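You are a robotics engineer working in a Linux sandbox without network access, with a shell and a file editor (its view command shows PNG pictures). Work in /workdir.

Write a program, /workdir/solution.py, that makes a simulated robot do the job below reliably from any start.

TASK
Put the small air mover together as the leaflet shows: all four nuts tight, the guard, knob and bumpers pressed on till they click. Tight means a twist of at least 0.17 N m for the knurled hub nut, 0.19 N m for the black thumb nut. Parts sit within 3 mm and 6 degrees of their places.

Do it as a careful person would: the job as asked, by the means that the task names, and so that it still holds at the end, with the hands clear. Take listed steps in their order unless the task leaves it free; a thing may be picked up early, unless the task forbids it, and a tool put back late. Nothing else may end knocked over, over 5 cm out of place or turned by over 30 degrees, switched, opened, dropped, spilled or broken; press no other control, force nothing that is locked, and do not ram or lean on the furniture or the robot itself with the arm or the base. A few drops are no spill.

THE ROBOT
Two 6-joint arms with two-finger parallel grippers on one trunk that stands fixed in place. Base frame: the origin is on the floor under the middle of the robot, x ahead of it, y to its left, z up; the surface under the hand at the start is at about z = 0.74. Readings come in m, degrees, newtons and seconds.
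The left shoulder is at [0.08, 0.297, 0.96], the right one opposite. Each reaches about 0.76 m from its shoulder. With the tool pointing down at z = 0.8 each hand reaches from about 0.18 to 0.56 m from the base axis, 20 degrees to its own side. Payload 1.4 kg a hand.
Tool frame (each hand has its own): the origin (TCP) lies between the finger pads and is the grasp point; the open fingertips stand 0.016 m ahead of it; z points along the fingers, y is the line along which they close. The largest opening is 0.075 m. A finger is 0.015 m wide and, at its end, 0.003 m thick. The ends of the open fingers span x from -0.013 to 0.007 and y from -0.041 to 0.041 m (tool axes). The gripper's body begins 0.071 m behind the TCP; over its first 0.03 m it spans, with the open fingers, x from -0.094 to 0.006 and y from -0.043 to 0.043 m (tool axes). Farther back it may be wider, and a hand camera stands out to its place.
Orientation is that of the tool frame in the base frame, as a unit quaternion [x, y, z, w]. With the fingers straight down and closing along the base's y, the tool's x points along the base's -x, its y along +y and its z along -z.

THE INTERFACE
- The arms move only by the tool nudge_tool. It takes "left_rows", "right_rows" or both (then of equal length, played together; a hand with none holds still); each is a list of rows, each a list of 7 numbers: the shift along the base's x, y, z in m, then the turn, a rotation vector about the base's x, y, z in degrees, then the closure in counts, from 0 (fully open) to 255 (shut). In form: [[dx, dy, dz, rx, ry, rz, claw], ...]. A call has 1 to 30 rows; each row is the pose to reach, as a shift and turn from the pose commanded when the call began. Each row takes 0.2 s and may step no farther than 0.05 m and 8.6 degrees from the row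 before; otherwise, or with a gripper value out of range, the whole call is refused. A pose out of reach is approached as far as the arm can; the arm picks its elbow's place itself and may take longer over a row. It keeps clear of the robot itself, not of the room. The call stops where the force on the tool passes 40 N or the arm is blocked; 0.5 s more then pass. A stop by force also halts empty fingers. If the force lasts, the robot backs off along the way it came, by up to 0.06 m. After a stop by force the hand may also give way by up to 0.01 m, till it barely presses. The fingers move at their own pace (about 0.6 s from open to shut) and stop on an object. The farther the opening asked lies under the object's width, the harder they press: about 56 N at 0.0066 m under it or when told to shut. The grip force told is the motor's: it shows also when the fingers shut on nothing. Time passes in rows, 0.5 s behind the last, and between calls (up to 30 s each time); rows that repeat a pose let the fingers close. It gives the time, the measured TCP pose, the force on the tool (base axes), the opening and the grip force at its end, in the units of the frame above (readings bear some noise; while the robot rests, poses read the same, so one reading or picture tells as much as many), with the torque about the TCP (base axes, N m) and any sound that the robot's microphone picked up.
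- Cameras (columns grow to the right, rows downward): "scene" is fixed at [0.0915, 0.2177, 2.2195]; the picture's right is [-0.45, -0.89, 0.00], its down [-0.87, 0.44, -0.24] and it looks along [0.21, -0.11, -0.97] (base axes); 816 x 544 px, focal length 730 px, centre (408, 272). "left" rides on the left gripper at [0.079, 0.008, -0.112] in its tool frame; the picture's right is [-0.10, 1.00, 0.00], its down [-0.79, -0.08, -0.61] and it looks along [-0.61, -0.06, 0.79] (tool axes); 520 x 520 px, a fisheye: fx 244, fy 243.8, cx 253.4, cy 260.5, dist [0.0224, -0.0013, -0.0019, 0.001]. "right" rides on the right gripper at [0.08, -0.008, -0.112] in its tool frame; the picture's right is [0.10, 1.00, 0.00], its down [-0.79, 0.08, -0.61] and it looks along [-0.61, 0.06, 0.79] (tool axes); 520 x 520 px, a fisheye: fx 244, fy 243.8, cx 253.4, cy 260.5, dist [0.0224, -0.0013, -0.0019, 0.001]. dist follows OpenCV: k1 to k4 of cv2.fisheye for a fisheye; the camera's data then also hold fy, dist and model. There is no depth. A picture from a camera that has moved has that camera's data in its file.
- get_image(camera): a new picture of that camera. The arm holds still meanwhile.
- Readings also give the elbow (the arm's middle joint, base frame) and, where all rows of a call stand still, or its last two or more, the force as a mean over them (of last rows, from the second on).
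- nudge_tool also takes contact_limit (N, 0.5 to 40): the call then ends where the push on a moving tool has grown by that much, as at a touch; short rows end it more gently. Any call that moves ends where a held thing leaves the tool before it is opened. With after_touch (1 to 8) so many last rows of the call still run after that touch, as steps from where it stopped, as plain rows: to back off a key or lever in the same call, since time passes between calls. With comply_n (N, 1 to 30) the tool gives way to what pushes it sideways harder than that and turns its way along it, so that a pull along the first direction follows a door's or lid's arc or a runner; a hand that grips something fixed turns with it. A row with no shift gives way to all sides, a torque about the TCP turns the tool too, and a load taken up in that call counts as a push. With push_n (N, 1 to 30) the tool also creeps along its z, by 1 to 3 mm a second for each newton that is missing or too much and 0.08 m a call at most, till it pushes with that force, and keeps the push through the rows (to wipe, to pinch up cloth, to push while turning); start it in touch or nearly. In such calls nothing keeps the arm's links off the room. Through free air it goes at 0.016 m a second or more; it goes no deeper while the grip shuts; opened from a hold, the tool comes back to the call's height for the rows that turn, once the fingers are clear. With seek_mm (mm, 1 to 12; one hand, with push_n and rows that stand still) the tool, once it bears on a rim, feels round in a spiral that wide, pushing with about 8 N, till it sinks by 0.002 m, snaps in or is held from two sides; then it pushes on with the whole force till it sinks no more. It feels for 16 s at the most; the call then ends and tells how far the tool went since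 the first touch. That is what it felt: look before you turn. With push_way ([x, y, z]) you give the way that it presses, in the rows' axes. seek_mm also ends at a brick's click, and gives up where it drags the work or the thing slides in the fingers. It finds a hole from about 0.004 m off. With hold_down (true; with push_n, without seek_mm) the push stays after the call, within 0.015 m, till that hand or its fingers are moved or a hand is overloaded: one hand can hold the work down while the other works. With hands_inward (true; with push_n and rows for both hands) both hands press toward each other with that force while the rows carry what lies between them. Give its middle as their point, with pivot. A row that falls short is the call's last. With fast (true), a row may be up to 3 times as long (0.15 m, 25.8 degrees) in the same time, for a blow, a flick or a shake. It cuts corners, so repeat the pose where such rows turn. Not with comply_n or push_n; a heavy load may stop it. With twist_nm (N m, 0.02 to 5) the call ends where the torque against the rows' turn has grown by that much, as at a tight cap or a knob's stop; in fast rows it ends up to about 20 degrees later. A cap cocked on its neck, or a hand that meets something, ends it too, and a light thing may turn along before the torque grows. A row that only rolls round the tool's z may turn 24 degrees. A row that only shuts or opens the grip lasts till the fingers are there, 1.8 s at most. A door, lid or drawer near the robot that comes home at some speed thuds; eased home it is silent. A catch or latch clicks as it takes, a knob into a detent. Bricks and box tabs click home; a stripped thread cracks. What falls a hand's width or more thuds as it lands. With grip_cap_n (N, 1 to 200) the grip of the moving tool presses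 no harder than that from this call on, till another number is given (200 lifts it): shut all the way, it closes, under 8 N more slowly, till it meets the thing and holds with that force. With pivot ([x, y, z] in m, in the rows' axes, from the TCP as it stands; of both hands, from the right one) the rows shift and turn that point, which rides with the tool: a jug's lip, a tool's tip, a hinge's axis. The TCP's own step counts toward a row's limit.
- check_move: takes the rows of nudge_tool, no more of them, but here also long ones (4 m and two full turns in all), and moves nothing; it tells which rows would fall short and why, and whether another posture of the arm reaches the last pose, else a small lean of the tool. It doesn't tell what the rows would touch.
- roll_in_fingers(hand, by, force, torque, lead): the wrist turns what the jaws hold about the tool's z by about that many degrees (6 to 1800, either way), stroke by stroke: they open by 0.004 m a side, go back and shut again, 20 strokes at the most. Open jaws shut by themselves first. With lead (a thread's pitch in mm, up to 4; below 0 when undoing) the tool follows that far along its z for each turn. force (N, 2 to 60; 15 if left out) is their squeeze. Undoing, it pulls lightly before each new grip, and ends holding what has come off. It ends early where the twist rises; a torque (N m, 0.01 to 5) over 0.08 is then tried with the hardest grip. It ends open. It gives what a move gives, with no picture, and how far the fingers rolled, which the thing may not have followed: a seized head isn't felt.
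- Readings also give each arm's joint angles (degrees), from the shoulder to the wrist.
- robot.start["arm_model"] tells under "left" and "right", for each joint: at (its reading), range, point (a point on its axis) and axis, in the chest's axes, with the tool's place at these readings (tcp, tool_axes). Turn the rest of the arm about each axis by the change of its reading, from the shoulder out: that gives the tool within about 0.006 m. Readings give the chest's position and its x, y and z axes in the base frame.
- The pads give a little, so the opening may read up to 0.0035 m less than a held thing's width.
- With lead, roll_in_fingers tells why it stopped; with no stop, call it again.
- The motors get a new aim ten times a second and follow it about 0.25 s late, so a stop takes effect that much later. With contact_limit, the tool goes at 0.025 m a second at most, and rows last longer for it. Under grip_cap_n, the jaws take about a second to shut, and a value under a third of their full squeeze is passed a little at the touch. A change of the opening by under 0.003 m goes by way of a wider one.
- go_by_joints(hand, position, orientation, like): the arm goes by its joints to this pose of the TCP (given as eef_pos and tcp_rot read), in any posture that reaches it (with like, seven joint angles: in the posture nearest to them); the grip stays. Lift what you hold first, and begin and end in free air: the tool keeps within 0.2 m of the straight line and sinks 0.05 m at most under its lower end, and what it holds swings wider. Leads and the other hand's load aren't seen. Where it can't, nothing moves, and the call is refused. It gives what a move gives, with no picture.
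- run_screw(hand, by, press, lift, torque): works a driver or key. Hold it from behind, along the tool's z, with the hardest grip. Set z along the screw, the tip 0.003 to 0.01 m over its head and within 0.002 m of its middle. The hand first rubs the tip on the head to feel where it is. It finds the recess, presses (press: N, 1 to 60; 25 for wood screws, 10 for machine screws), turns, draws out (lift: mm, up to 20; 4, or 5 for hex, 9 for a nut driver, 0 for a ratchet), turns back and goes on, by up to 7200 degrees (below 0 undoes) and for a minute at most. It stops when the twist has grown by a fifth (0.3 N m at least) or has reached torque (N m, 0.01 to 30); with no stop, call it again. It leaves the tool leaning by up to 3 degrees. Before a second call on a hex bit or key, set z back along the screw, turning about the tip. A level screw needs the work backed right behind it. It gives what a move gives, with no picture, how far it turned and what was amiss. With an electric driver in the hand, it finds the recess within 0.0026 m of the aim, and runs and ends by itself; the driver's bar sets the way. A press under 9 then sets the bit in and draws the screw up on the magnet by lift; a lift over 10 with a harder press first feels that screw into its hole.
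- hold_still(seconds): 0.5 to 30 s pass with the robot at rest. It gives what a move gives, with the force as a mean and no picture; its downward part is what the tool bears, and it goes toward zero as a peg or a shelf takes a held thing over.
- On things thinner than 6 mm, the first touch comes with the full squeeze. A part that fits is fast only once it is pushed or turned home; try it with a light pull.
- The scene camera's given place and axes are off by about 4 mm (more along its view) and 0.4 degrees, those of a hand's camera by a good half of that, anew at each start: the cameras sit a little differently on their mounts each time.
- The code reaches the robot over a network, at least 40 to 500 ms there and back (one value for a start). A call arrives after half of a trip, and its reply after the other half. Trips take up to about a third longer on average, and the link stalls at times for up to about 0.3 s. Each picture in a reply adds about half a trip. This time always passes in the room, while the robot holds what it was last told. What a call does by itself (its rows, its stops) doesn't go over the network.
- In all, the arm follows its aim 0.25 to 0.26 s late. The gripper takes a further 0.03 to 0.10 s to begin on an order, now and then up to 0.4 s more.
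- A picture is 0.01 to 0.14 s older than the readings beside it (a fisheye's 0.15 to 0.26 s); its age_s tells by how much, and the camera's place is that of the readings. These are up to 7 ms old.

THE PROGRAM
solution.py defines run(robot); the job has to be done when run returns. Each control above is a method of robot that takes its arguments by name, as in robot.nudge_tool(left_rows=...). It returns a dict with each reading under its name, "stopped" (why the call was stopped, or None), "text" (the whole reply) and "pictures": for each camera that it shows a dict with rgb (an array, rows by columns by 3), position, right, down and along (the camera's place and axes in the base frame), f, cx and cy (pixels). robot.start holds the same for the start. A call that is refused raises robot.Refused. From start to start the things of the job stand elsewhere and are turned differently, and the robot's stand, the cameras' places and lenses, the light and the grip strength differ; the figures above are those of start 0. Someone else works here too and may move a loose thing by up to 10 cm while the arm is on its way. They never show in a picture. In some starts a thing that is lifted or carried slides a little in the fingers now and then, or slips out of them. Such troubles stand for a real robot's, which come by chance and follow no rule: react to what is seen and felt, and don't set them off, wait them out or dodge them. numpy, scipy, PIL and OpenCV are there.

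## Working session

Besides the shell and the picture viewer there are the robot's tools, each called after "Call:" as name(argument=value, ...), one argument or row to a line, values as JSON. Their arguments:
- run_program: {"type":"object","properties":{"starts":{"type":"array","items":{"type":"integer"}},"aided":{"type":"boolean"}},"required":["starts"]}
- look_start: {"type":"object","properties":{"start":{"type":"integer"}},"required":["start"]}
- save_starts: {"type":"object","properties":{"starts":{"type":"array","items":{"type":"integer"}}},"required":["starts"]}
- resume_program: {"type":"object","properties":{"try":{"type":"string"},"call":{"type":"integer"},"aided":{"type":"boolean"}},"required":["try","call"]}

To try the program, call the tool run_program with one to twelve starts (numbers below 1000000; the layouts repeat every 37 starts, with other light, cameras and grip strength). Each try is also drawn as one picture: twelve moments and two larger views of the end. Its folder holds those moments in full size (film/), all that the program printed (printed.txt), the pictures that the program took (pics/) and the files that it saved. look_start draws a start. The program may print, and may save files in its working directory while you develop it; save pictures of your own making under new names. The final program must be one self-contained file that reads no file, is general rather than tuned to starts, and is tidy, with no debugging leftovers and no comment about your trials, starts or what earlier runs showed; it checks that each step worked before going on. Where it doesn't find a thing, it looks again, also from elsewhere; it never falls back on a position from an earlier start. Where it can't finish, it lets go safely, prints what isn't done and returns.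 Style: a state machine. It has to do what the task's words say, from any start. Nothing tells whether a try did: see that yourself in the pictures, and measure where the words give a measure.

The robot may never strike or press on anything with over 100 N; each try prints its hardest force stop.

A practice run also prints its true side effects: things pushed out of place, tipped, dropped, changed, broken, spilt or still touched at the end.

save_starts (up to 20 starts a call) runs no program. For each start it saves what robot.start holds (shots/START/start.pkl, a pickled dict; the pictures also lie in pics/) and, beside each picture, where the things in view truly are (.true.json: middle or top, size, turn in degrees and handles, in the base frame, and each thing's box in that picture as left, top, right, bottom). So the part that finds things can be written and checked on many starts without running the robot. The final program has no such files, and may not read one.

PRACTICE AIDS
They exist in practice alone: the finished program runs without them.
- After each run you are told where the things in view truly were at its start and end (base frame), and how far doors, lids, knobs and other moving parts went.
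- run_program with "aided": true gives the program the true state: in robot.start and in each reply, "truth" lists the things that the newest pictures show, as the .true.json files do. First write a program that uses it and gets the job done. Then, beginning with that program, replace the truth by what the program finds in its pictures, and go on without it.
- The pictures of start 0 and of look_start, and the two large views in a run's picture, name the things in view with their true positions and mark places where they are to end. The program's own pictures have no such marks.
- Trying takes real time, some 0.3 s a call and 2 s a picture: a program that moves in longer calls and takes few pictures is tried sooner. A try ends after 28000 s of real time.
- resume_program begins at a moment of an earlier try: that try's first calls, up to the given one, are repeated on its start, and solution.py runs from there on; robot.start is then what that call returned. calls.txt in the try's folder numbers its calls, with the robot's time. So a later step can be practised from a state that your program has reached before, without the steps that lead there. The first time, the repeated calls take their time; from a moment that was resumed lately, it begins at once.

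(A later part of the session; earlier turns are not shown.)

```bash
cd /workdir/dev; cat > c.sh <<'E'
#!/bin/bash
# usage: c.sh run start from to
awk -v a=$3 -v b=$4 '/^  #/{n=substr($1,2)+0} n>=a && n<=b' /workdir/runs/$1_start$2/out.txt | sed -E "s/ +/ /g; s/\[ /[/g; s/([0-9]\.[0-9])[0-9]+( |\])/\1\2/g; s/'//g; s/grip_cap_n/cap/; s/fast: True/fast/; s/\.0 / /g" | cut -c1-${5:-165}
E
chmod +x c.sh; ./c.sh 015 1 50 73; ./c.sh 015 1 211 240; ./c.sh 015 0 242 244 400
```

```text
 #50 t111 l 4r [0. 0. 25.] 0d c197 -> [442. 95. 780.6] F[0. -0.1 -4. ] Mz0 g24.5/56 
@ 44-50 t102+9 cpu1 nut GRASP gap 24.5
 #51 t114 l 12r [-35.6 -237.8 100.1] 35d c197 -> [405.3 -145.6 886.2] F[-6.6 8.6 -1.7] Mz-0 g24.5/56 
@ 50-51 t111+3 cpu0 nut CARRY 
 #52 look l fin0.84/38 low0.55/160 upp0.77/287 hub0.59/42 nut*0.84/44 gri0.86/18
 #53 t117 l 3r [2.7 3.6 -11.5] 2d c197 -> [408.5 -143. 875.7] F[-3.4 3.5 0.1] Mz0 g24.5/56 
 #54 t119 l 5r [-1.4 1.2 -8.8] 0d c197 -> [404.8 -138.8 864.6] F[3. -5.5 5.1] Mz0 g24.5/55 
 #55 look l fin0.85/38 low0.56/166 upp0.75/276 hub0.52/42 nut*0.81/42 gri0.82/19
 #56 t121 l 3r [3.5 -2.9 10.5] 1d c197 -> [410.6 -144.8 876.6] F[-7.1 8. -1.1] Mz-0 g24.5/55 
 #57 t123 l 5r [-3.1 3.3 -9.3 ] 0d c197 -> [405.3 -138.3 864.6] F[5.1 -4.8 3.9] Mz0 g24.5/56 
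 #58 look l fin0.83/38 low0.60/167 upp0.76/275 hub0.55/42 nut*0.83/42 gri0.86/19
 #59 t125 l 3r [2.5 -3.5 11.0] 1d c197 -> [410.1 -143.4 875.3] F[-2.4 4.5 -2.9] Mz-0 g24.5/56 
 #60 t127 l 5r [-3.1 1.8 -7.5] 0d c197 -> [404.3 -138.3 865.3] F[6.6 -7.9 0.2] Mz-0 g24.5/56 
 #61 look l fin0.85/38 low0.60/156 upp0.78/264 nut*0.83/41 gri0.82/19
 #62 t129 l 3r [1.8 -4.8 11.3] 0d c197 -> [409.9 -146.9 881.9] F[-6.6 8. -1.4] Mz-0 g24.5/56 
 #63 t130 l 5r [-4.5 4.3 -13.5 ] 0d c197 -> [402.5 -138.9 864.7] F[4.6 -5.9 1.7] Mz-0 g24.5/56 
 #64 look l fin0.84/37 low0.62/149 upp0.78/261 nut*0.84/44 gri0.85/19
@ 51-64 t114+16 cpu5 nut ALIGN miss [-3.2 4.3 5.1] skew [0.1 0. ] m0.84/44
 #65 t133 l 4r [3.2 -4.3 -6.5] 0d c197 -> [406.6 -144.4 863. ] F[1.7 0.2 5.4] Mz-0 g24.5/55 
 #66 t137 l 2r [0. 0. 0.] 0d c197 {push_n: 8, seek_mm: 4, push_way: [0, 0, -1]} -> [407.5 -141.3 857.4] F[-5.8 7.2 -2.2] Mz0 g24.4/55 STOP stopped in row 2 (left han
 #67 look l fin0.85/36 low0.61/128 upp0.76/252 nut*0.81/41 gri0.79/18
 #68 t139 l 2r [0. 0. -1.8] 0d c197 -> [407. -141.5 857.2] F[-5.2 5. 1.7] Mz0 g24.4/55 
 #69 look l fin0.85/37 low0.60/124 upp0.77/246 nut*0.83/43 gri0.81/18
@ 64-69 t130+9 cpu1 nut INSERT miss [0.1 0.7 -1.3 ] skew [0.5 0. ] m0.83/43
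 #70 t140 l 1r [0. 0. 0.] 0d c197 -> [407.1 -141.5 857.2] F[-4.8 6.7 0.9] Mz0 g24.4/55 
 #71 t142 l 1r [0. 0. 0.] 0d c128 {cap: 200} -> [408.6 -141.9 856.8] F[-5.5 7.5 -0.7] Mz-0 g37.4/0 
 #72 t143 l 6r [0. 0. 30.4] 0d c128 -> [407.7 -141.5 881.3] F[-1. -0.3 -2.2] Mz-0 g37.4/0 
 #73 look l fin0.84/38 low0.61/133 upp0.78/244 nut0.82/48 gri0.83/20
@ 69-73 t139+4 cpu1 nut RELEASE miss [0.1 0.8 0. ] skew [0.1 0. ] m0.82/48 TRUE [101.7 -9.6 98. ] yaw 90 tilt 0
@ 73-73 t143+0 cpu0 nut CHOOSE 
 #211 look l fin0.86/38 low0.67/74 upp0.81/233 gua0.59/128 nut0.85/47 nut0.80/49 bum0.83/26
@ 207-211 t395+5 cpu1 nut RELEASE miss [-0.2 0.9 0. ] skew [0 0. ] m0.85/47 TRUE [-64.7 78.2 98. ] yaw 141 tilt 0
@ 211-211 t399+0 cpu0 nut CHOOSE 
 #212 t404 l 13r [0 -4 5.3] 65d c122 -> [486.4 17.8 888.8] F[-6.6 7.1 -1.6] Mz-0 g39.4/0 
 #213 look l fin0.84/38 upp0.84/118 gua0.71/66 nut0.84/47 bum0.87/20
 #214 t406 l 5r [2.1 -3.2 -27.3] 0d c122 -> [486.4 15.5 861.6] F[-6.5 4.9 -0.1] Mz-0 g39.4/0 
 #215 t408 l 1r [0. 0. 0.] 0d c255 {cap: 15} -> [486.5 16. 861.1] F[5.2 -4.7 5.5] Mz0 g23.6/11 
 #216 t411 l 11r [2.9 4.2 0.6] 130d c255 {twist_nm: 0.15, fast: np.True_} -> [486.8 22.5 859. ] F[-0.2 -0.5 -3.8] Mz0 g23.7/12 
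 #217 t412 l 1r [0. 0. 0.] 0d c122 -> [489.7 22.9 857.5] F[8.6 -4.8 0.2] Mz0 g38.9/0 
 #218 t415 l 11r [-2.8 -3 -0.4] 130d c122 {fast} -> [496.3 10.7 867. ] F[2.3 -1.3 5. ] Mz-0 g38.7/0 
 #219 t418 l 1r [0. 0. 0.] 0d c255 {cap: 15} -> [491.4 16.9 865.1] F[1. -0.9 2.7] Mz-0 g0.0/1 
nut, screw: the jaws did not shut on the nut
@ 211-219 t399+18 cpu1 nut SCREW BAD turned 129 z -0.4 m0.8 TRUE [-65.5 77.7 98. ] yaw 36 tilt 0
 #220 t419 l 1r [0. 0. 0.] 0d c255 -> [491.4 17. 865. ] F[1.3 0. 3. ] Mz-0 g0.0/2 
 #221 t420 l 1r [0. 0. 0.] 0d c211 {cap: 200} -> [493.1 16.8 866.6] F[-5.8 6. 3.6] Mz-0 g13.0/0 
 #222 t422 l 7r [0. 0. 40.] 0d c211 -> [491.2 16.1 899.2] F[5.8 -4.8 0.5] Mz-0 g13.0/0 
 #223 look l fin0.83/38 upp0.84/114 gua0.71/65 nut0.83/48 bum0.86/23
@ 219-223 t418+4 cpu1 nut RECOVER 
@ 223-223 t422+0 cpu0 nut CHOOSE 
 #224 t427 l 17r [-216 437.6 55.3] 26d c211 -> [270.5 454.2 955.6] F[2.4 3.1 1.7] Mz0 g13.0/0 
 #225 t432 r 24r [217.1 492.2 -70.5] 141d c122 -> [489. 6.6 898. ] F[-9.1 -4.3 -1.4] Mz-0 g39.7/0 
 #226 look r fin0.78/38 low0.62/53 upp0.73/177 gua0.61/111 nut0.77/48 bum0.85/39
 #227 t435 r 5r [2.8 -0.1 -29.9] 0d c122 -> [489.8 5.4 868.3] F[-1.2 0. 2.1] Mz-0 g39.7/0 
 #228 t437 r 1r [0. 0. 0.] 0d c255 {cap: 15} -> [490.2 5.8 865. ] F[-4.8 -2.5 0.1] Mz-0 g23.3/11 
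 #229 t440 r 11r [-6.8 7.6 -4.3] 130d c255 {twist_nm: 0.15, fast: np.True_} -> [481.5 18.2 862.5] F[-7.4 -5.1 -0.4] Mz0 g23.4/12 
 #230 t440 r 1r [0. 0. 0.] 0d c122 -> [483.1 16.9 863.2] F[0.6 2.1 1.8] Mz0 g38.6/0 
 #231 t443 r 11r [6.3 -8.1 3.7] 130d c122 {fast} -> [491.1 6.7 866.6] F[-8.4 -3.9 -1.2] Mz-0 g38.6/0 
 #232 t445 r 1r [0. 0. 0.] 0d c255 {cap: 15} -> [490. 6.2 866.5] F[4.1 2.3 5.3] Mz-0 g25.5/10 
 #233 t448 r 11r [-6.6 7.6 -4.3] 130d c255 {twist_nm: 0.15, fast: np.True_} -> [482.7 17.7 863. ] F[-6.3 -5.7 0.8] Mz0 g25.4/10 
 #234 t449 r 1r [0. 0. 0.] 0d c122 -> [482.8 16. 862.5] F[-7.4 -7. -0.7] Mz0 g39.3/0 
 #235 t452 r 11r [5.9 -8.1 3.0] 130d c122 {fast} -> [491.4 5.8 864.7] F[-7.8 -3.8 -0.9] Mz-0 g39.3/0 
 #236 t453 r 1r [0. 0. 0.] 0d c255 {cap: 15} -> [489.4 6.7 864.7] F[5.8 2.4 4.8] Mz-0 g24.0/13 
 #237 t456 r 11r [-6.5 7.5 -4.3] 130d c255 {twist_nm: 0.15, fast: np.True_} -> [481.5 18. 861.3] F[-5.9 -4.4 1.1] Mz0 g23.9/12 
 #238 t457 r 1r [0. 0. 0.] 0d c122 -> [482.1 16.1 861.3] F[-3.7 -4. -0.2] Mz0 g38.6/0 
 #239 t460 r 11r [6.8 -7.9 4.0] 130d c122 {fast} -> [490.9 5.7 864.7] F[-8.8 -3. -0.8] Mz-0 g38.6/0 
 #240 look r fin0.78/38 low0.67/54 upp0.68/115 gua0.51/97 nut0.73/49 bum0.85/40
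 #242 t503 r 4r [0. 0. 25.] 0d c201 -> [381.5 -421. 799.2] F[0.1 -0.2 -3.9] Mz-0 g24.5/48 
@ 236-242 t496+7 cpu0 guard GRASP gap 24.5
 #243 t506 r 19r [89 471.2 106.6 ] 59d c201 -> [499.5 -273.9 888.7] F[6.1 -1. -0.3] Mz0 g16.0/0 STOP stopped in row 9 (right hand): the held thing left the tool; the commanded pose is now the measured one stopped in row 9 (right hand): the held thing left the tool; the commanded pose is now the measured one
guard, carry: the right arm was stopped on its way
@ 242-243 t503+3 cpu0 guard CARRY BAD 
 #244 t507 r 1r [0. 0. 0.] 0d c201 -> [501.9 -274.5 889.7] F[4.9 0.2 -0.5] Mz-0 g16.0/0 
```

```bash
cd /workdir; ls; wc -l src/*.py dev/*.py; cat solution.py; cat dev/harness.py
```

```text
dev
pics
runs
shots
solution.py
src
src_v1
src_v2
start0
tmp
v
   145 src/a_base.py
   244 src/b_shapes.py
   257 src/c_vision.py
   169 src/d_arm.py
   122 src/e_find.py
   214 src/f_world.py
   292 src/g_plan.py
   403 src/h_states.py
    79 dev/ba.py
     3 dev/build.py
  1846 dev/core.py
   956 dev/core_v1.py
    13 dev/dbg.py
    32 dev/det.py
    71 dev/exp.py
   132 dev/harness.py
    19 dev/kin0.py
   104 dev/lib.py
    37 dev/maps.py
    56 dev/models.py
     7 dev/mont.py
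    34 dev/ortho.py
    48 dev/plan_test.py
     5 dev/raw.py
    18 dev/reach.py
    14 dev/sheet.py
     7 dev/st.py
    10 dev/t1.py
     8 dev/t10.py
    21 dev/t11.py
    16 dev/t12.py
    11 dev/t13.py
    11 dev/t14.py
    11 dev/t2.py
     7 dev/t3.py
    19 dev/t4.py
    37 dev/t5.py
    11 dev/t6.py
    16 dev/t7.py
    31 dev/t8.py
    24 dev/t9.py
   186 dev/vis.py
  5746 total
import sys;sys.path.insert(0,'/workdir/dev')
from harness import *
def main(px):
    A=Dev(px);A.skip=True;A.MOST_TROUBLES=2;A.limit=620
    late=start_no() in(1,4,5,0,7,14)
    for s in A.seats:
        if (s.kind in('upper','nut','bumper','guard'))!=late: s.done=True
    if late: A.seats=A.seats[:11]+[A.seats[k] for k in(13,16,11,14,12,15)]
    print(os.getcwd(),late)
    A.run()
run=wrap(main,0,True)
import sys,os,time,pickle,json,traceback
import numpy as np,cv2
import core as C
from models import KEY
np.set_printoptions(precision=2,suppress=True,linewidth=200)
OFFS={'lower':(22.5,-24.3),'upper':(22.2,-9.3),'motor':(0,10.3)}
REN={'cap':'capacitor','hubnut':'hub nut'}
def truth_pose(t):
    k=KEY[t['name']];k=REN.get(k,k);R=C.about(2,np.radians(t['yaw']))
    p=np.array(t['centre'])-R@np.r_[OFFS.get(k,(0,0)),0]*1e-3;p[2]=t['foot_top_z'][0]
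    return k,C.frame(R,p)
class Proxy:
    def __init__(s,robot,n=0):
        s.robot=robot;s.start=robot.start;s.Refused=robot.Refused;s.n=n;s.log=[];s.truth=robot.start.get('truth');s.t0=time.time();s.last=robot.start
        s.f=open('log.pkl','wb');pickle.dump(dict(n=n,name='start',r=robot.start),s.f)
    def __getattr__(s,name):
        if name.startswith('__'): raise AttributeError(name)
        def f(**k):
            r=getattr(s.robot,name)(**k);s.n+=1
            pickle.dump(dict(n=s.n,name=name,args=k,r=r),s.f);s.f.flush()
            if r.get('truth'): s.truth=r['truth']
            if 'clock' in r and 'left_eef_pos' in r:
                s.last=r
                h=k.get('hand') or ('left' if 'left_rows' in k else 'right')
                rows=k.get(h+'_rows');o={a:(np.round(b,3).tolist() if isinstance(b,(list,float)) else b) for a,b in k.items() if not a.endswith('rows')}
                d=f"{len(rows)}r {np.array(rows[-1][:3])*1e3} {np.linalg.norm(rows[-1][3:6]):.0f}d c{rows[-1][6]}" if rows else name
                extra=[l for l in r['text'].split('\n') if l and not l.startswith(('left','right','clock','chest','truth','{','[','  ')) and 'truth' not in l and 'stops so far' not in l]
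                print(f"  #{s.n} t{r['clock']:.0f} {h[0]} {d} {o or ''} -> {np.array(r[h+'_eef_pos'])*1e3} F{np.array(r[h+'_wrist_force'])} Mz{r[h+'_wrist_torque'][2]} g{r[h+'_finger_gap']*1e3:.1f}/{r[h+'_grip_force']:.0f} {'STOP '+str(r['stopped']) if r['stopped'] else ''} {' | '.join(extra)[:400]}",flush=True)
            return r
        return f
def overlay(p,bodies,k=2):
    im=cv2.resize(np.clip(p.rgb,0,255).astype(np.uint8)[:,:,::-1],None,fx=k,fy=k,interpolation=cv2.INTER_CUBIC)
    for b in bodies:
        pts,px,nr,st=p.edges(b,bodies)
        if not len(pts): continue
        y,w=C.matched(*p.peaks(px,nr,st,3),np.zeros(len(px)),.8)
        for q,ww in zip(px,w): cv2.circle(im,tuple(np.round(((q+.5)*k-.5)*8).astype(int)),7,(0,255,0) if ww>.5 else (255,0,255),-1,cv2.LINE_AA,3)
    return im
def hook(px,overlays=True):
    os.makedirs('ov',exist_ok=True);look=C.World.look
    def f(self,arm,*a,**k):
        p=look(self,arm,*a,**k)
        print(f"  #{px.n} look {arm.name[0]}",' '.join(f"{b.kind[:3]}{'*' if b is arm.held else ''}{b.match:.2f}/{b.shown}" for b in [arm.fingers]+self.things if b.shown>=6 and (b.match<.6 or b.kind in('lower','fingers') or b.parent is not None or C.norm(b.place-arm.pose[:3,3])<.1)),flush=True)
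        if overlays: cv2.imwrite(f'ov/{px.n:03d}.jpg',overlay(p,[arm.fingers]+self.things))
        return p
    C.World.look=f
class _P(pickle.Pickler):
    def persistent_id(s,o):
        if isinstance(o,Proxy): return 'robot'
        if isinstance(o,C.Shape):
            if o is C.CASING: return 'casing'
            for k,v in C.SHAPES.items():
                if v is o: return k
class _U(pickle.Unpickler):
    def persistent_load(s,i): return s.px if i=='robot' else C.CASING if i=='casing' else C.SHAPES[i]
def snap(px,obj,label=''):
    os.makedirs('snap',exist_ok=True)
    with open(f'snap/{px.n:04d}.pkl','wb') as f: _P(f).dump(obj)
def load(px,path):
    u=_U(open(path,'rb'));u.px=px;return u.load()
def show_truth(px,kinds=None):
    th=[(t,*truth_pose(t)) for t in px.truth or [] if t['name'] in KEY]
    low=[T for t,k,T in th if k=='lower']
    if not low: return
    L=low[0];out=[f"lower {L[:3,3]*1e3} yaw {np.degrees(C.yaw_of(L)):.0f}"]
    for t,k,T in th:
        X=C.inverse(L)@T
        if k!='lower' and C.norm(X[:2,3])<.15 and (kinds is None or k in kinds): out.append(f"{k} {X[:3,3]*1e3} yaw{np.degrees(C.yaw_of(X)):.0f} tilt{t['tilt']}")
    print('  TRUTH',' ; '.join(out),flush=True)
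def wrap(main,n=0,overlays=True):
    def run(robot):
        keep=sys.stdout;sys.stdout=open('out.txt','w');px=Proxy(robot,n);hook(px,overlays)
        try: main(px)
        except Exception: traceback.print_exc(file=sys.stdout)
        print(f'END calls {px.n} real {time.time()-px.t0:.0f} cpu {time.process_time():.0f}');sys.stdout.flush();sys.stdout=keep
        print(''.join(open('out.txt').readlines()[-3:])[-600:])
    return run
def readlog(p):
    f=open(p,'rb');L=[]
    while True:
        try: L.append(pickle.load(f))
        except (EOFError,pickle.UnpicklingError): return L
class Replay:
    class Refused(Exception): pass
    def __init__(s,folder,n=None):
        s.L=readlog(f'/workdir/runs/{folder}/log.pkl');s.k=0 if n is None else [e['n'] for e in s.L].index(n);s.start=s.L[s.k]['r']
    def __getattr__(s,name):
        if name.startswith('__'): raise AttributeError(name)
        def f(**k):
            s.k+=1;e=s.L[s.k]
            assert e['name']==name,(e['n'],e['name'],name)
            return e['r']
        return f

def start_no():
    import re
    m=re.search(r'start(\d+)',os.getcwd());return int(m.group(1)) if m else -1
def true_of(px,body):
    c=[truth_pose(t)+(t,) for t in px.truth or [] if t['name'] in KEY];c=[(C.norm(T[:3,3]-body.place),T,t) for k,T,t in c if k==body.kind]
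    return min(c,key=lambda c:c[0])[1:] if c else (None,None)
class Dev(C.Assembly):
    limit=1e9;skip=False
    def step(s,state):
        px=s.robot;S=C.State
        if state in(S.CHOOSE,S.ALIGN,S.SCREW): snap(px,(s,state))
        if px.last['clock']>s.limit and state==S.CHOOSE: print('@ LIMIT');return S.FINISH
        before=s.troubles[s.seat];seat=s.seat;n0=px.n;t0=px.last['clock'];c0=time.process_time()
        new=super().step(state)
        l=s.leg;txt=''
        if state==S.SURVEY: txt=f"unseen {[b.kind for b in s.world.unseen()]} bounds {s.world.bounds.ravel()}"
        elif new==S.REACH: txt=f"{l.part.kind} {l.arm.name[0]}{np.degrees(np.arccos(-l.hold[2,2])):.0f} cost {l.cost:.1f} from {l.part.place[:2]} to {'seat' if l.seat.base else l.seat.pose[:2,3]} dyaw {np.degrees(C.wrapped(C.yaw_of(l.seat.pose)-C.yaw_of(l.part.pose))):.0f}"
        elif state==S.GRASP: txt=f"gap {s.arm.gap*1e3:.1f}"
        elif state==S.DRAG: d=C.difference(s.shell.pose,l.seat.pose);txt=f"off {d[:2]*1e3} {np.degrees(d[5]):.0f} seen {s.shell.seen} m{s.shell.match:.2f}"
        elif state in(S.ALIGN,S.INSERT,S.RELEASE): txt=f"miss {l.seat.miss(l.part)*1e3} skew {np.degrees(l.seat.skew(l.part))} m{l.part.match:.2f}/{l.part.shown}"
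        elif state==S.SCREW: txt=f"turned {seat.turned:.0f} z {seat.miss(seat.part)[2]*1e3:.1f} m{seat.part.match:.2f}"
        if state in(S.RELEASE,S.SCREW):
            p=seat.part if state==S.SCREW else l.part;T,t=true_of(px,p);L,_=true_of(px,s.shell)
            if T is not None and L is not None: X=C.inverse(L)@T;txt+=f" TRUE {X[:3,3]*1e3} yaw {np.degrees(C.yaw_of(X)):.0f} tilt {t['tilt']}"
        bad=s.troubles[seat]>before
        print(f"@ {n0}-{px.n} t{t0:.0f}+{px.last['clock']-t0:.0f} cpu{time.process_time()-c0:.0f} {s.seat.kind} {state.name}{' BAD' if bad else ''} {txt}",flush=True)
        if s.skip and bad and state==S.RELEASE and seat.fastening=='press' and l.part.root.seen: seat.part,seat.done=l.part,True;return S.CHOOSE
        if s.skip and new==S.FINISH and state!=S.FINISH and not all(x.done for x in s.seats) and seat.kind not in('mount','motor','impeller','upper'):
            print('@ SKIP',seat.kind)
            if s.arm.held:
                s.troubles[seat]=0
                try: s.recover()
                except C.Trouble: pass
                s.finish()
                if s.arm.held: return None
            else: s.let_go(.04)
            seat.done=True;return S.CHOOSE
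        return new
```

```bash
cd /workdir; cat src/a_base.py src/b_shapes.py
```

```text
"""Assembles the small air mover with two arms and their hand cameras.

Every part has a simple solid model. The models' edges are fitted to the hand cameras' pictures, and one
Kalman filter keeps the poses of the parts together with the errors of the arms and the camera mounts.
A state machine works through the leaflet: find a part, pick it, line it up, set it in, fasten and check it.
Lengths are in metres and angles in radians, except in the part models (mm) and where degrees are named.
"""
import collections
import contextlib
import enum
import functools
import itertools
from dataclasses import dataclass

import cv2
import numpy as np
from scipy import ndimage
from scipy.spatial.transform import Rotation

MM = 1e-3
DEG = np.pi / 180
TABLE = 0.74
UP = np.array([0.0, 0.0, 1.0])


# ---------------------------------------------------------------- poses

def turn(vector):
    return cv2.Rodrigues(np.asarray(vector, float))[0]


def turn_of(matrix):
    return Rotation.from_matrix(matrix).as_rotvec()


def about(axis, angle):
    """Rotation matrices about the x, y or z axis (0, 1, 2)."""
    c, s = np.cos(angle), np.sin(angle)
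    i, j = (axis + 1) % 3, (axis + 2) % 3
    R = np.zeros(np.shape(angle) + (3, 3))
    R[..., axis, axis] = 1
    R[..., i, i], R[..., i, j], R[..., j, i], R[..., j, j] = c, -s, s, c
    return R


def frame(R, p):
    T = np.zeros(np.broadcast_shapes(np.shape(R)[:-2], np.shape(p)[:-1]) + (4, 4))
    T[..., :3, :3], T[..., :3, 3], T[..., 3, 3] = R, p, 1
    return T


def upright(x, y, z, yaw=0.0):
    return frame(about(2, yaw), [x, y, z])


def inverse(T):
    return np.linalg.inv(T)


def shifted(T, offset):
    return frame(T[..., :3, :3], T[..., :3, 3] + offset)


def carried(T, points):
    """Points given in the frame (or frames) T, in the outer frame."""
    return points @ np.swapaxes(T[..., :3, :3], -1, -2) + T[..., None, :3, 3]


def yaw_of(T):
    return np.arctan2(T[1, 0], T[0, 0])


def wrapped(angle, period=2 * np.pi):
    return (angle + period / 2) % period - period / 2


def norm(v):
    return np.linalg.norm(v, axis=-1)


def difference(A, B):
    """The shift and turn that take pose B to pose A."""
    return np.concatenate([A[..., :3, 3] - B[..., :3, 3], turn_of(A[..., :3, :3] @ B[:3, :3].T)], -1)


def nudged(T, step):
    return frame(turn(step[..., 3:]) @ T[:3, :3], T[:3, 3] + step[..., :3])


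def lever(arm):
    """Takes a small shift and turn at one point to those at a point this far from it."""
    M = np.eye(6)
    M[:3, 3:] = np.cross(arm, np.eye(3))
    return M


def both(R):
    return np.kron(np.eye(2), R)


# ---------------------------------------------------------------- the arm's joints

DOWN = np.diag([-1.0, 1.0, -1.0])
WRIST = np.array([-0.044, 0.0, -0.1663])
UPPER_ARM, FOREARM, FOREARM_RISE, WRIST_LINK = 0.264, 0.245, 0.06, 0.074
JOINT_LOW = np.array([-140, -80, 34, -84, -80, -114]) * DEG
JOINT_HIGH = np.array([140, 112, 165, 85, 80, 114]) * DEG


def pointing(heading, tilt):
    """The tool's orientation: jaws level, fingers leaning from straight down toward the heading."""
    return about(2, heading) @ about(1, -np.asarray(tilt)) @ DOWN


def tool_at(root, q):
    """The tool's pose for the joints: swing, shoulder, elbow, wrist pitch, wrist lean and roll."""
    swing, a, elbow, wrist, lean, roll = np.moveaxis(q, -1, 0)
    b = a + elbow - np.pi / 2
    c = b + wrist - np.pi / 2
    out = 0.02 + UPPER_ARM * np.sin(a) + FOREARM * np.cos(b) + FOREARM_RISE * np.sin(b) - WRIST_LINK * np.sin(c)
    high = UPPER_ARM * np.cos(a) - FOREARM * np.sin(b) + FOREARM_RISE * np.cos(b) - WRIST_LINK * np.cos(c)
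    R = about(2, swing) @ about(1, c) @ about(0, lean) @ about(2, roll) @ DOWN
    return frame(R, root + np.stack([out * np.cos(swing), out * np.sin(swing), high], -1) - R @ WRIST)


def joints_for(root, T):
    """The joints for a tool pose; out of reach, the elbow comes out straight."""
    x, y, z = np.moveaxis(T[..., :3, 3] + T[..., :3, :3] @ WRIST - root, -1, 0)
    swing = np.arctan2(y, x)
    M = about(2, -swing) @ T[..., :3, :3] @ DOWN
    pitch = np.arctan2(M[..., 0, 2], M[..., 2, 2])
    out = np.hypot(x, y) - 0.02 + WRIST_LINK * np.sin(pitch)
    high = z + WRIST_LINK * np.cos(pitch)
    fore = np.hypot(FOREARM, FOREARM_RISE)
    bend = np.arccos(np.clip((out ** 2 + high ** 2 - UPPER_ARM ** 2 - fore ** 2) / (2 * UPPER_ARM * fore), -1, 1))
    shoulder = np.arctan2(out, high) - np.arctan2(fore * np.sin(bend), UPPER_ARM + fore * np.cos(bend))
    elbow = bend + np.arctan2(FOREARM_RISE, FOREARM)
    return np.stack([swing, shoulder, elbow, pitch + np.pi - shoulder - elbow,
                     -np.arcsin(np.clip(M[..., 1, 2], -1, 1)), np.arctan2(M[..., 1, 0], M[..., 1, 1])], -1)


def joint_room(q):
    return np.minimum(q - JOINT_LOW, JOINT_HIGH - q).min(-1)


# ---------------------------------------------------------------- solid models

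# Colours relative to the table top: the top face and the side face.
PAINT = {
    'orange': ((1.5, 0.8, 0.4), (1.0, 0.45, 0.16)),
    'black': ((0.45, 0.45, 0.47), (0.22, 0.22, 0.23)),
    'finger': ((0.3, 0.3, 0.3), (0.3, 0.3, 0.3)),
    'steel': ((1.25, 1.25, 1.25), (0.75, 0.75, 0.75)),
    'white': ((1.5, 1.48, 1.38), (0.95, 0.92, 0.85)),
    'blue': ((0.35, 0.55, 1.1), (0.12, 0.25, 0.6)),
    'grey': ((0.86, 0.88, 0.94), (0.5, 0.51, 0.55)),
    'yellow': ((1.5, 1.3, 0.45), (1.0, 0.8, 0.15)),
    'brass': ((0.8, 0.6, 0.2), (0.7, 0.5, 0.15)),
    'green': ((0.4, 0.85, 0.6), (0.25, 0.58, 0.38)),
    'wood': ((1.15, 0.85, 0.52), (0.85, 0.58, 0.32)),
    'label': ((1.6, 1.6, 1.45), (1.6, 1.6, 1.45)),
}
FAR = 9.0


@dataclass
class Tube:
    """An upright cylinder, with or without a bore, or an arc of one (mm, degrees)."""
    paint: str
    centre: tuple
    radius: float
    z: tuple
    bore: float = 0.0
    arc: tuple = (0, 360)


@dataclass
class Block:
    """A box, turned about the z axis; with other spans at its top, a wedge (mm, degrees)."""
    paint: str
    x: tuple
    y: tuple
    z: tuple
    yaw: float = 0.0
    top: tuple = None

    def corners(self):
        spans = [(self.x, self.y), self.top or (self.x, self.y)]
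        points = [[(x[i], y[j], z) for i, j in ((0, 0), (1, 0), (1, 1), (0, 1))] for (x, y), z in zip(spans, self.z)]
        return np.array(points) * MM @ about(2, self.yaw * DEG).T


class Shape:
    """Tubes and blocks that rays can be cast at, with points along their edges."""

    def __init__(self, pieces, step=4 * MM):
        tubes = [p for p in pieces if isinstance(p, Tube)]
        blocks = [p for p in pieces if isinstance(p, Block)]
        self.tubes = np.array([[*t.centre, t.radius, *t.z, t.bore] for t in tubes]).reshape(-1, 6) * MM
        self.arcs = np.array([t.arc for t in tubes]).reshape(-1, 2) * DEG
        self.colours = np.array([[*PAINT[p.paint], PAINT[p.paint][1]] for p in tubes + blocks])
        self.colours[:len(tubes), 2][self.tubes[:, 5] < 20 * MM] *= 0.4
        points, tangents, flanks, planes = [], [], [], []

        def spread(length, least):
            n = max(least, int(length / step))
            return (np.arange(n) + 0.5) / max(n, 1)

        for k, ((x, y, radius, z0, z1, bore), (a0, a1)) in enumerate(zip(self.tubes, self.arcs)):
            for r, z in itertools.product([radius, bore] if bore else [radius], (z0, z1)):
                a = a0 + (a1 - a0) * spread(r * (a1 - a0), 24 if r > 8 * MM else 12)
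                points.append(np.c_[x + r * np.cos(a), y + r * np.sin(a), z + 0 * a])
                tangents.append(np.c_[-np.sin(a), np.cos(a), 0 * a])
            flanks += [(k, z0 + f * (z1 - z0), side) for f in spread(z1 - z0, 0) for side in (1, -1)]
        for block in blocks:
            low, high = block.corners()
            low_next, high_next = np.roll(low, -1, 0), np.roll(high, -1, 0)
            for p, q in zip(np.r_[low, high, low], np.r_[low_next, high_next, high]):
                f = spread(norm(q - p), int(norm(q - p) > 2 * MM))[:, None]
                points.append(p + f * (q - p))
                tangents.append(np.tile((q - p) / norm(q - p), (len(f), 1)))
            normals = np.r_[[UP, -UP], np.cross(low_next - low, high - low)]
            planes.append(np.c_[normals, (normals * np.r_[high[:1], low[:1], low]).sum(1)])
        self.points, self.tangents = np.vstack(points), np.vstack(tangents)
        self.flanks = np.array(flanks).reshape(-1, 3)
        self.planes = np.array(planes).reshape(-1, 6, 4)
        self.low, self.high = self.points.min(0), self.points.max(0)
        self.middle = (self.low + self.high) / 2
        self.radius = norm(self.points - self.middle).max() + 2 * MM
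        self.field = None

    def edges(self, eye):
        """Edge points and their tangents, with the outlines of the tubes as seen from the eye."""
        tubes = self.tubes[self.flanks[:, 0].astype(int)]
        d = eye[:2] - tubes[:, :2]
        a = np.arctan2(d[:, 1], d[:, 0]) + self.flanks[:, 2] * np.arccos(np.minimum(tubes[:, 2] / norm(d), 1))
        outline = np.c_[tubes[:, :2] + tubes[:, 2:3] * np.c_[np.cos(a), np.sin(a)], self.flanks[:, 1]]
        return np.r_[self.points, outline], np.r_[self.tangents, np.tile(UP, (len(a), 1))]

    def cast(self, origins, rays):
        """The depth at which each ray meets the shape, and the colour there."""
        rays = np.where(np.abs(rays) < 1e-9, 1e-9, rays)
        dx, dy, dz = rays.T[..., None]
        x, y, radius, z0, z1, bore = self.tubes.T
        ox, oy, oz = origins[:, :1] - x, origins[:, 1:2] - y, origins[:, 2:]
        partial = self.arcs[:, 1] - self.arcs[:, 0] < 6.28
        a0, a1 = self.arcs[partial].T

        def hits(t, inside):
            if partial.any():
                a = np.arctan2((oy + t * dy)[:, partial], (ox + t * dx)[:, partial])
                inside[:, partial] &= (a - a0) % (2 * np.pi) < a1 - a0
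            return np.where(inside & (t > 0), t, FAR)

        t = (np.where(dz < 0, z1, z0) - oz) / dz
        r2 = (ox + t * dx) ** 2 + (oy + t * dy) ** 2
        ends = hits(t, (r2 < radius ** 2) & (r2 >= bore ** 2))
        A, B, walls = dx * dx + dy * dy, ox * dx + oy * dy, []
        for r, sign in ((radius, -1), (bore, 1)):
            square = B * B - A * (ox * ox + oy * oy - r * r)
            t = (sign * np.sqrt(np.maximum(square, 0)) - B) / A
            walls.append(hits(t, (square > 0) & (oz + t * dz > z0) & (oz + t * dz < z1)))
        normals = self.planes[..., :3].transpose(1, 2, 0)
        rate = rays @ normals + 1e-30
        t = (self.planes[..., 3].T[:, None] - origins @ normals) / rate
        entry = np.where(rate < 0, t, -FAR)
        first = entry.max(0)
        first = np.where((first > 0) & (first < np.where(rate > 0, t, FAR).min(0)), first, FAR)
        depths = np.hstack([ends, np.where(entry[0] == first, first, FAR), walls[0], first, walls[1]])
        best = depths.argmin(1)
        return depths[np.arange(len(rays)), best], self.colours[best % len(self.colours), best // len(self.colours)]

    def distance(self, points):
        """How far the points lie from the shape and from the space under it, up to 0.03 m."""
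        cell, margin = 1.5 * MM, 30 * MM
        corner = self.low - [margin, margin, 0]
        if self.field is None:
            x, y, z = (np.arange(a, b + margin, cell) for a, b in zip(corner, self.high))
            origins = np.stack(np.meshgrid(x, y, [1.0], indexing='ij'), -1).reshape(-1, 3)
            heights = 1 - self.cast(origins, np.tile(-UP, (len(origins), 1)))[0].reshape(len(x), len(y))
            self.field = (ndimage.distance_transform_edt(heights[..., None] < z) * cell - cell / 2).astype(np.float32)
        index = (points - corner) / cell
        index[:, 2] = np.maximum(index[:, 2], 0)
        near = ((index >= 0) & (index <= np.array(self.field.shape) - 1)).all(1)
        result = np.full(len(points), margin)
        result[near] = np.minimum(ndimage.map_coordinates(self.field, index[near].T, order=1), margin)
        return result

    @functools.lru_cache(None)
    def footprint(self):
        """Points on the table that cover the ground under the shape."""
        cell = np.clip(self.radius / 9, 6 * MM, 12 * MM)
        x, y = (np.linspace(a, b, 2 + int((b - a) / cell)) for a, b in zip(self.low[:2], self.high[:2]))
        points = np.stack(np.meshgrid(x, y, [0.0], indexing='ij'), -1).reshape(-1, 3)
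        under = (self.distance(points) < cell / 3).reshape(len(x), len(y))
        return points[ndimage.binary_fill_holes(under).ravel()]


def polar(radius, degrees):
    return radius * np.cos(degrees * DEG), radius * np.sin(degrees * DEG)


# The shells' frames: the origin under the middle of the round wall, x toward the snout.
O = (0, 0)
PINS = [polar(42, a) for a in (90, 210, 330)]
POSTS = [polar(102, a) for a in (-5, 130, 250)]
PEGS = [polar(73, a) for a in (70, 190, 310)]
KNOB_SHAFT, SOCKET, SLOT = (70, -116), (22, -116), (126.1, 54)


def shell_walls(height):
    return [Tube('orange', O, 90, (0, height), 86, (90, 374)),
            Block('orange', (0, 134.8), (86, 90), (0, height)),
            Block('orange', (83.2, 134.8), (18, 22), (0, height))]


SHAPES = {
    'lower': Shape(
        shell_walls(42.2)
        + [Tube('orange', O, 89, (0, 5)), Block('orange', (0, 134.8), (19, 89), (0, 5)),
           Block('orange', (9.5, 79.7), (-95.7, -40), (0, 5))]
        + [Block('orange', x, y, (0, 42.2)) for x in ((119, 123.2), (129, 133)) for y in ((21, 27.7), (80.3, 87))]
        + [Tube('orange', c, 3, (5, 29)) for c in PINS] + [Tube('steel', c, 3, (29, 31.2)) for c in PINS]
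        + [Tube('orange', c, 7.7, (0, 86.2)) for c in POSTS] + [Tube('steel', c, 2.5, (86.2, 103.6)) for c in POSTS]
        + [Block('black', (2.7, 89.5), (-137.2, -94.7), (0, 14.2)),
           Block('black', (48.5, 91.6), (-137.4, -94.6), (14.2, 32)),
           Tube('black', KNOB_SHAFT, 2.5, (32, 43)), Tube('steel', KNOB_SHAFT, 2.5, (43, 44)),
           Tube('black', SOCKET, 17.8, (14.2, 32), 13.3)]),
    'upper': Shape(
        shell_walls(46.8)
        + [Tube('orange', O, 89, (43.8, 46.8), 50.7), Tube('orange', O, 55, (43.8, 60.7), 49.7),
           Block('orange', (55, 134.8), (19, 89), (43.8, 46.8)), Block('orange', (0, 56), (60, 89), (43.8, 46.8)),
           Block('label', (66.6, 129), (43.2, 69.8), (46.8, 47))]
        + [Tube('orange', c, 12.8, (43.7, 46.8), 3.5) for c in POSTS]
        + [Tube('orange', c, 3.7, (46.8, 55.3)) for c in PEGS]),
    'motor': Shape(
        [Tube('steel', O, 24.6, (0, 22.3)), Tube('steel', O, 7.6, (22.3, 27)), Tube('steel', O, 3.7, (27, 62.7))]
        + [Tube('steel', c, 9.3, (0, 2), 4) for c in PINS]
        + [Block('steel', (20, 37), (-6.9, 6.9), (0, 2), a) for a in (90, 210, 330)]),
    'impeller': Shape([Tube('white', O, 66.4, (0, 27.8), 55.3), Tube('white', O, 65.4, (0, 3.2), 3.8),
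                       Tube('white', O, 12.9, (3.2, 22.7), 3.8)]),
    'guard': Shape([Tube('black', O, 54.7, (0, 9.7)), Tube('black', O, 12.2, (9.7, 27))]),
    'mount': Shape([Tube('blue', O, 9.85, (0, 12.5), 3.8)]),
    'nut': Shape([Tube('black', O, 12.4, (3.7, 14.4), 2.8), Tube('black', O, 7.5, (0, 3.7), 2.8)]),
    'hub nut': Shape([Tube('brass', O, 11.4, (0, 13), 3.8)]),
    'bumper': Shape([Tube('grey', O, 10, (0, 16.2))]),
    'knob': Shape([Tube('yellow', O, 13.3, (0, 16.7))]),
    'capacitor': Shape([Tube('green', O, 12.5, (0, 45.7)), Tube('steel', O, 10.2, (45.7, 45.8))]),
    'grille': Shape([Block('black', (-2.2, 2.2), (-28.8, 28.8), (0, 78)),
                     Block('black', (-2.2, 2.2), (-31.2, 31.2), (0, 36.2))]),
    'stand': Shape([Block('wood', (-17.8, 17.8), (-21.9, 21.9), (0, 5)),
                    Block('wood', (-11.5, -3), (-21.9, 21.9), (5, 21)),
                    Block('wood', (3, 11.5), (-21.9, 21.9), (5, 21))]),
}
CASING = Shape([Tube('orange', O, 91, (0, 91)), Tube('orange', O, 55, (91, 105)), Block('orange', (0, 135), (18, 90), (0, 91)),
                Block('black', (2, 92), (-138, -60), (0, 62))] + [Tube('orange', c, 13, (0, 106)) for c in POSTS])

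# A finger's sections in the tool's frame: z, the x of its back edge, its thickness.
FINGER = [(-68, -95, 24.4), (-53, -90, 24.2), (-11.5, -29, 7.0), (16, -7, 2.9)]


def gripper_shape(gap):
    """The fingers at this opening and the body behind them."""
    pieces = [Block('finger', (-94, 9), (-60, 60), (-100, -68))]
    for side, ((z0, x0, t0), (z1, x1, t1)) in itertools.product((1, -1), zip(FINGER, FINGER[1:])):
        y0, y1 = (sorted([side * gap / MM / 2, side * (gap / MM / 2 + t)]) for t in (t0, t1))
        pieces.append(Block('finger', (x0, 7), y0, (z0, z1), top=((x1, 7), y1)))
    shape = Shape(pieces)
    x, y, z = shape.points.T
    slanted = (x > 6.9 * MM) & (np.abs(y) > gap / 2 + 2 * MM) & (z > -62 * MM) & (np.abs(shape.tangents[:, 2]) > 0.5)
    shape.points, shape.tangents = shape.points[slanted], shape.tangents[slanted]
    return shape


def gripper_points(gap):
    """Points on the outside of the hand, in the tool's frame."""
    z, back, thickness = np.array(FINGER).T
    points = []
    for level in (16, 12, 8, 3, -3, -10, -17, -25, -34, -43, -53, -66):
        x0, t = np.interp(level, z, back), np.interp(level, z, thickness)
        for x in np.linspace(7, x0, 3 + int((7 - x0) / 15)):
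            points += [(x, side * (gap / MM / 2 + y), level) for side in (1, -1) for y in (0, t)]
    points += itertools.product(np.linspace(-94, 9, 6), np.linspace(-60, 60, 7), [-70])
    points += itertools.product((74, 96), (-19, 0, 19), (-108, -130))
    points += itertools.product((20, 40, 58), [0], [-114])
    points += itertools.product((-80, -110, -140), (-32, 0, 32), (-130, -190))
    return np.array(points) * MM
```

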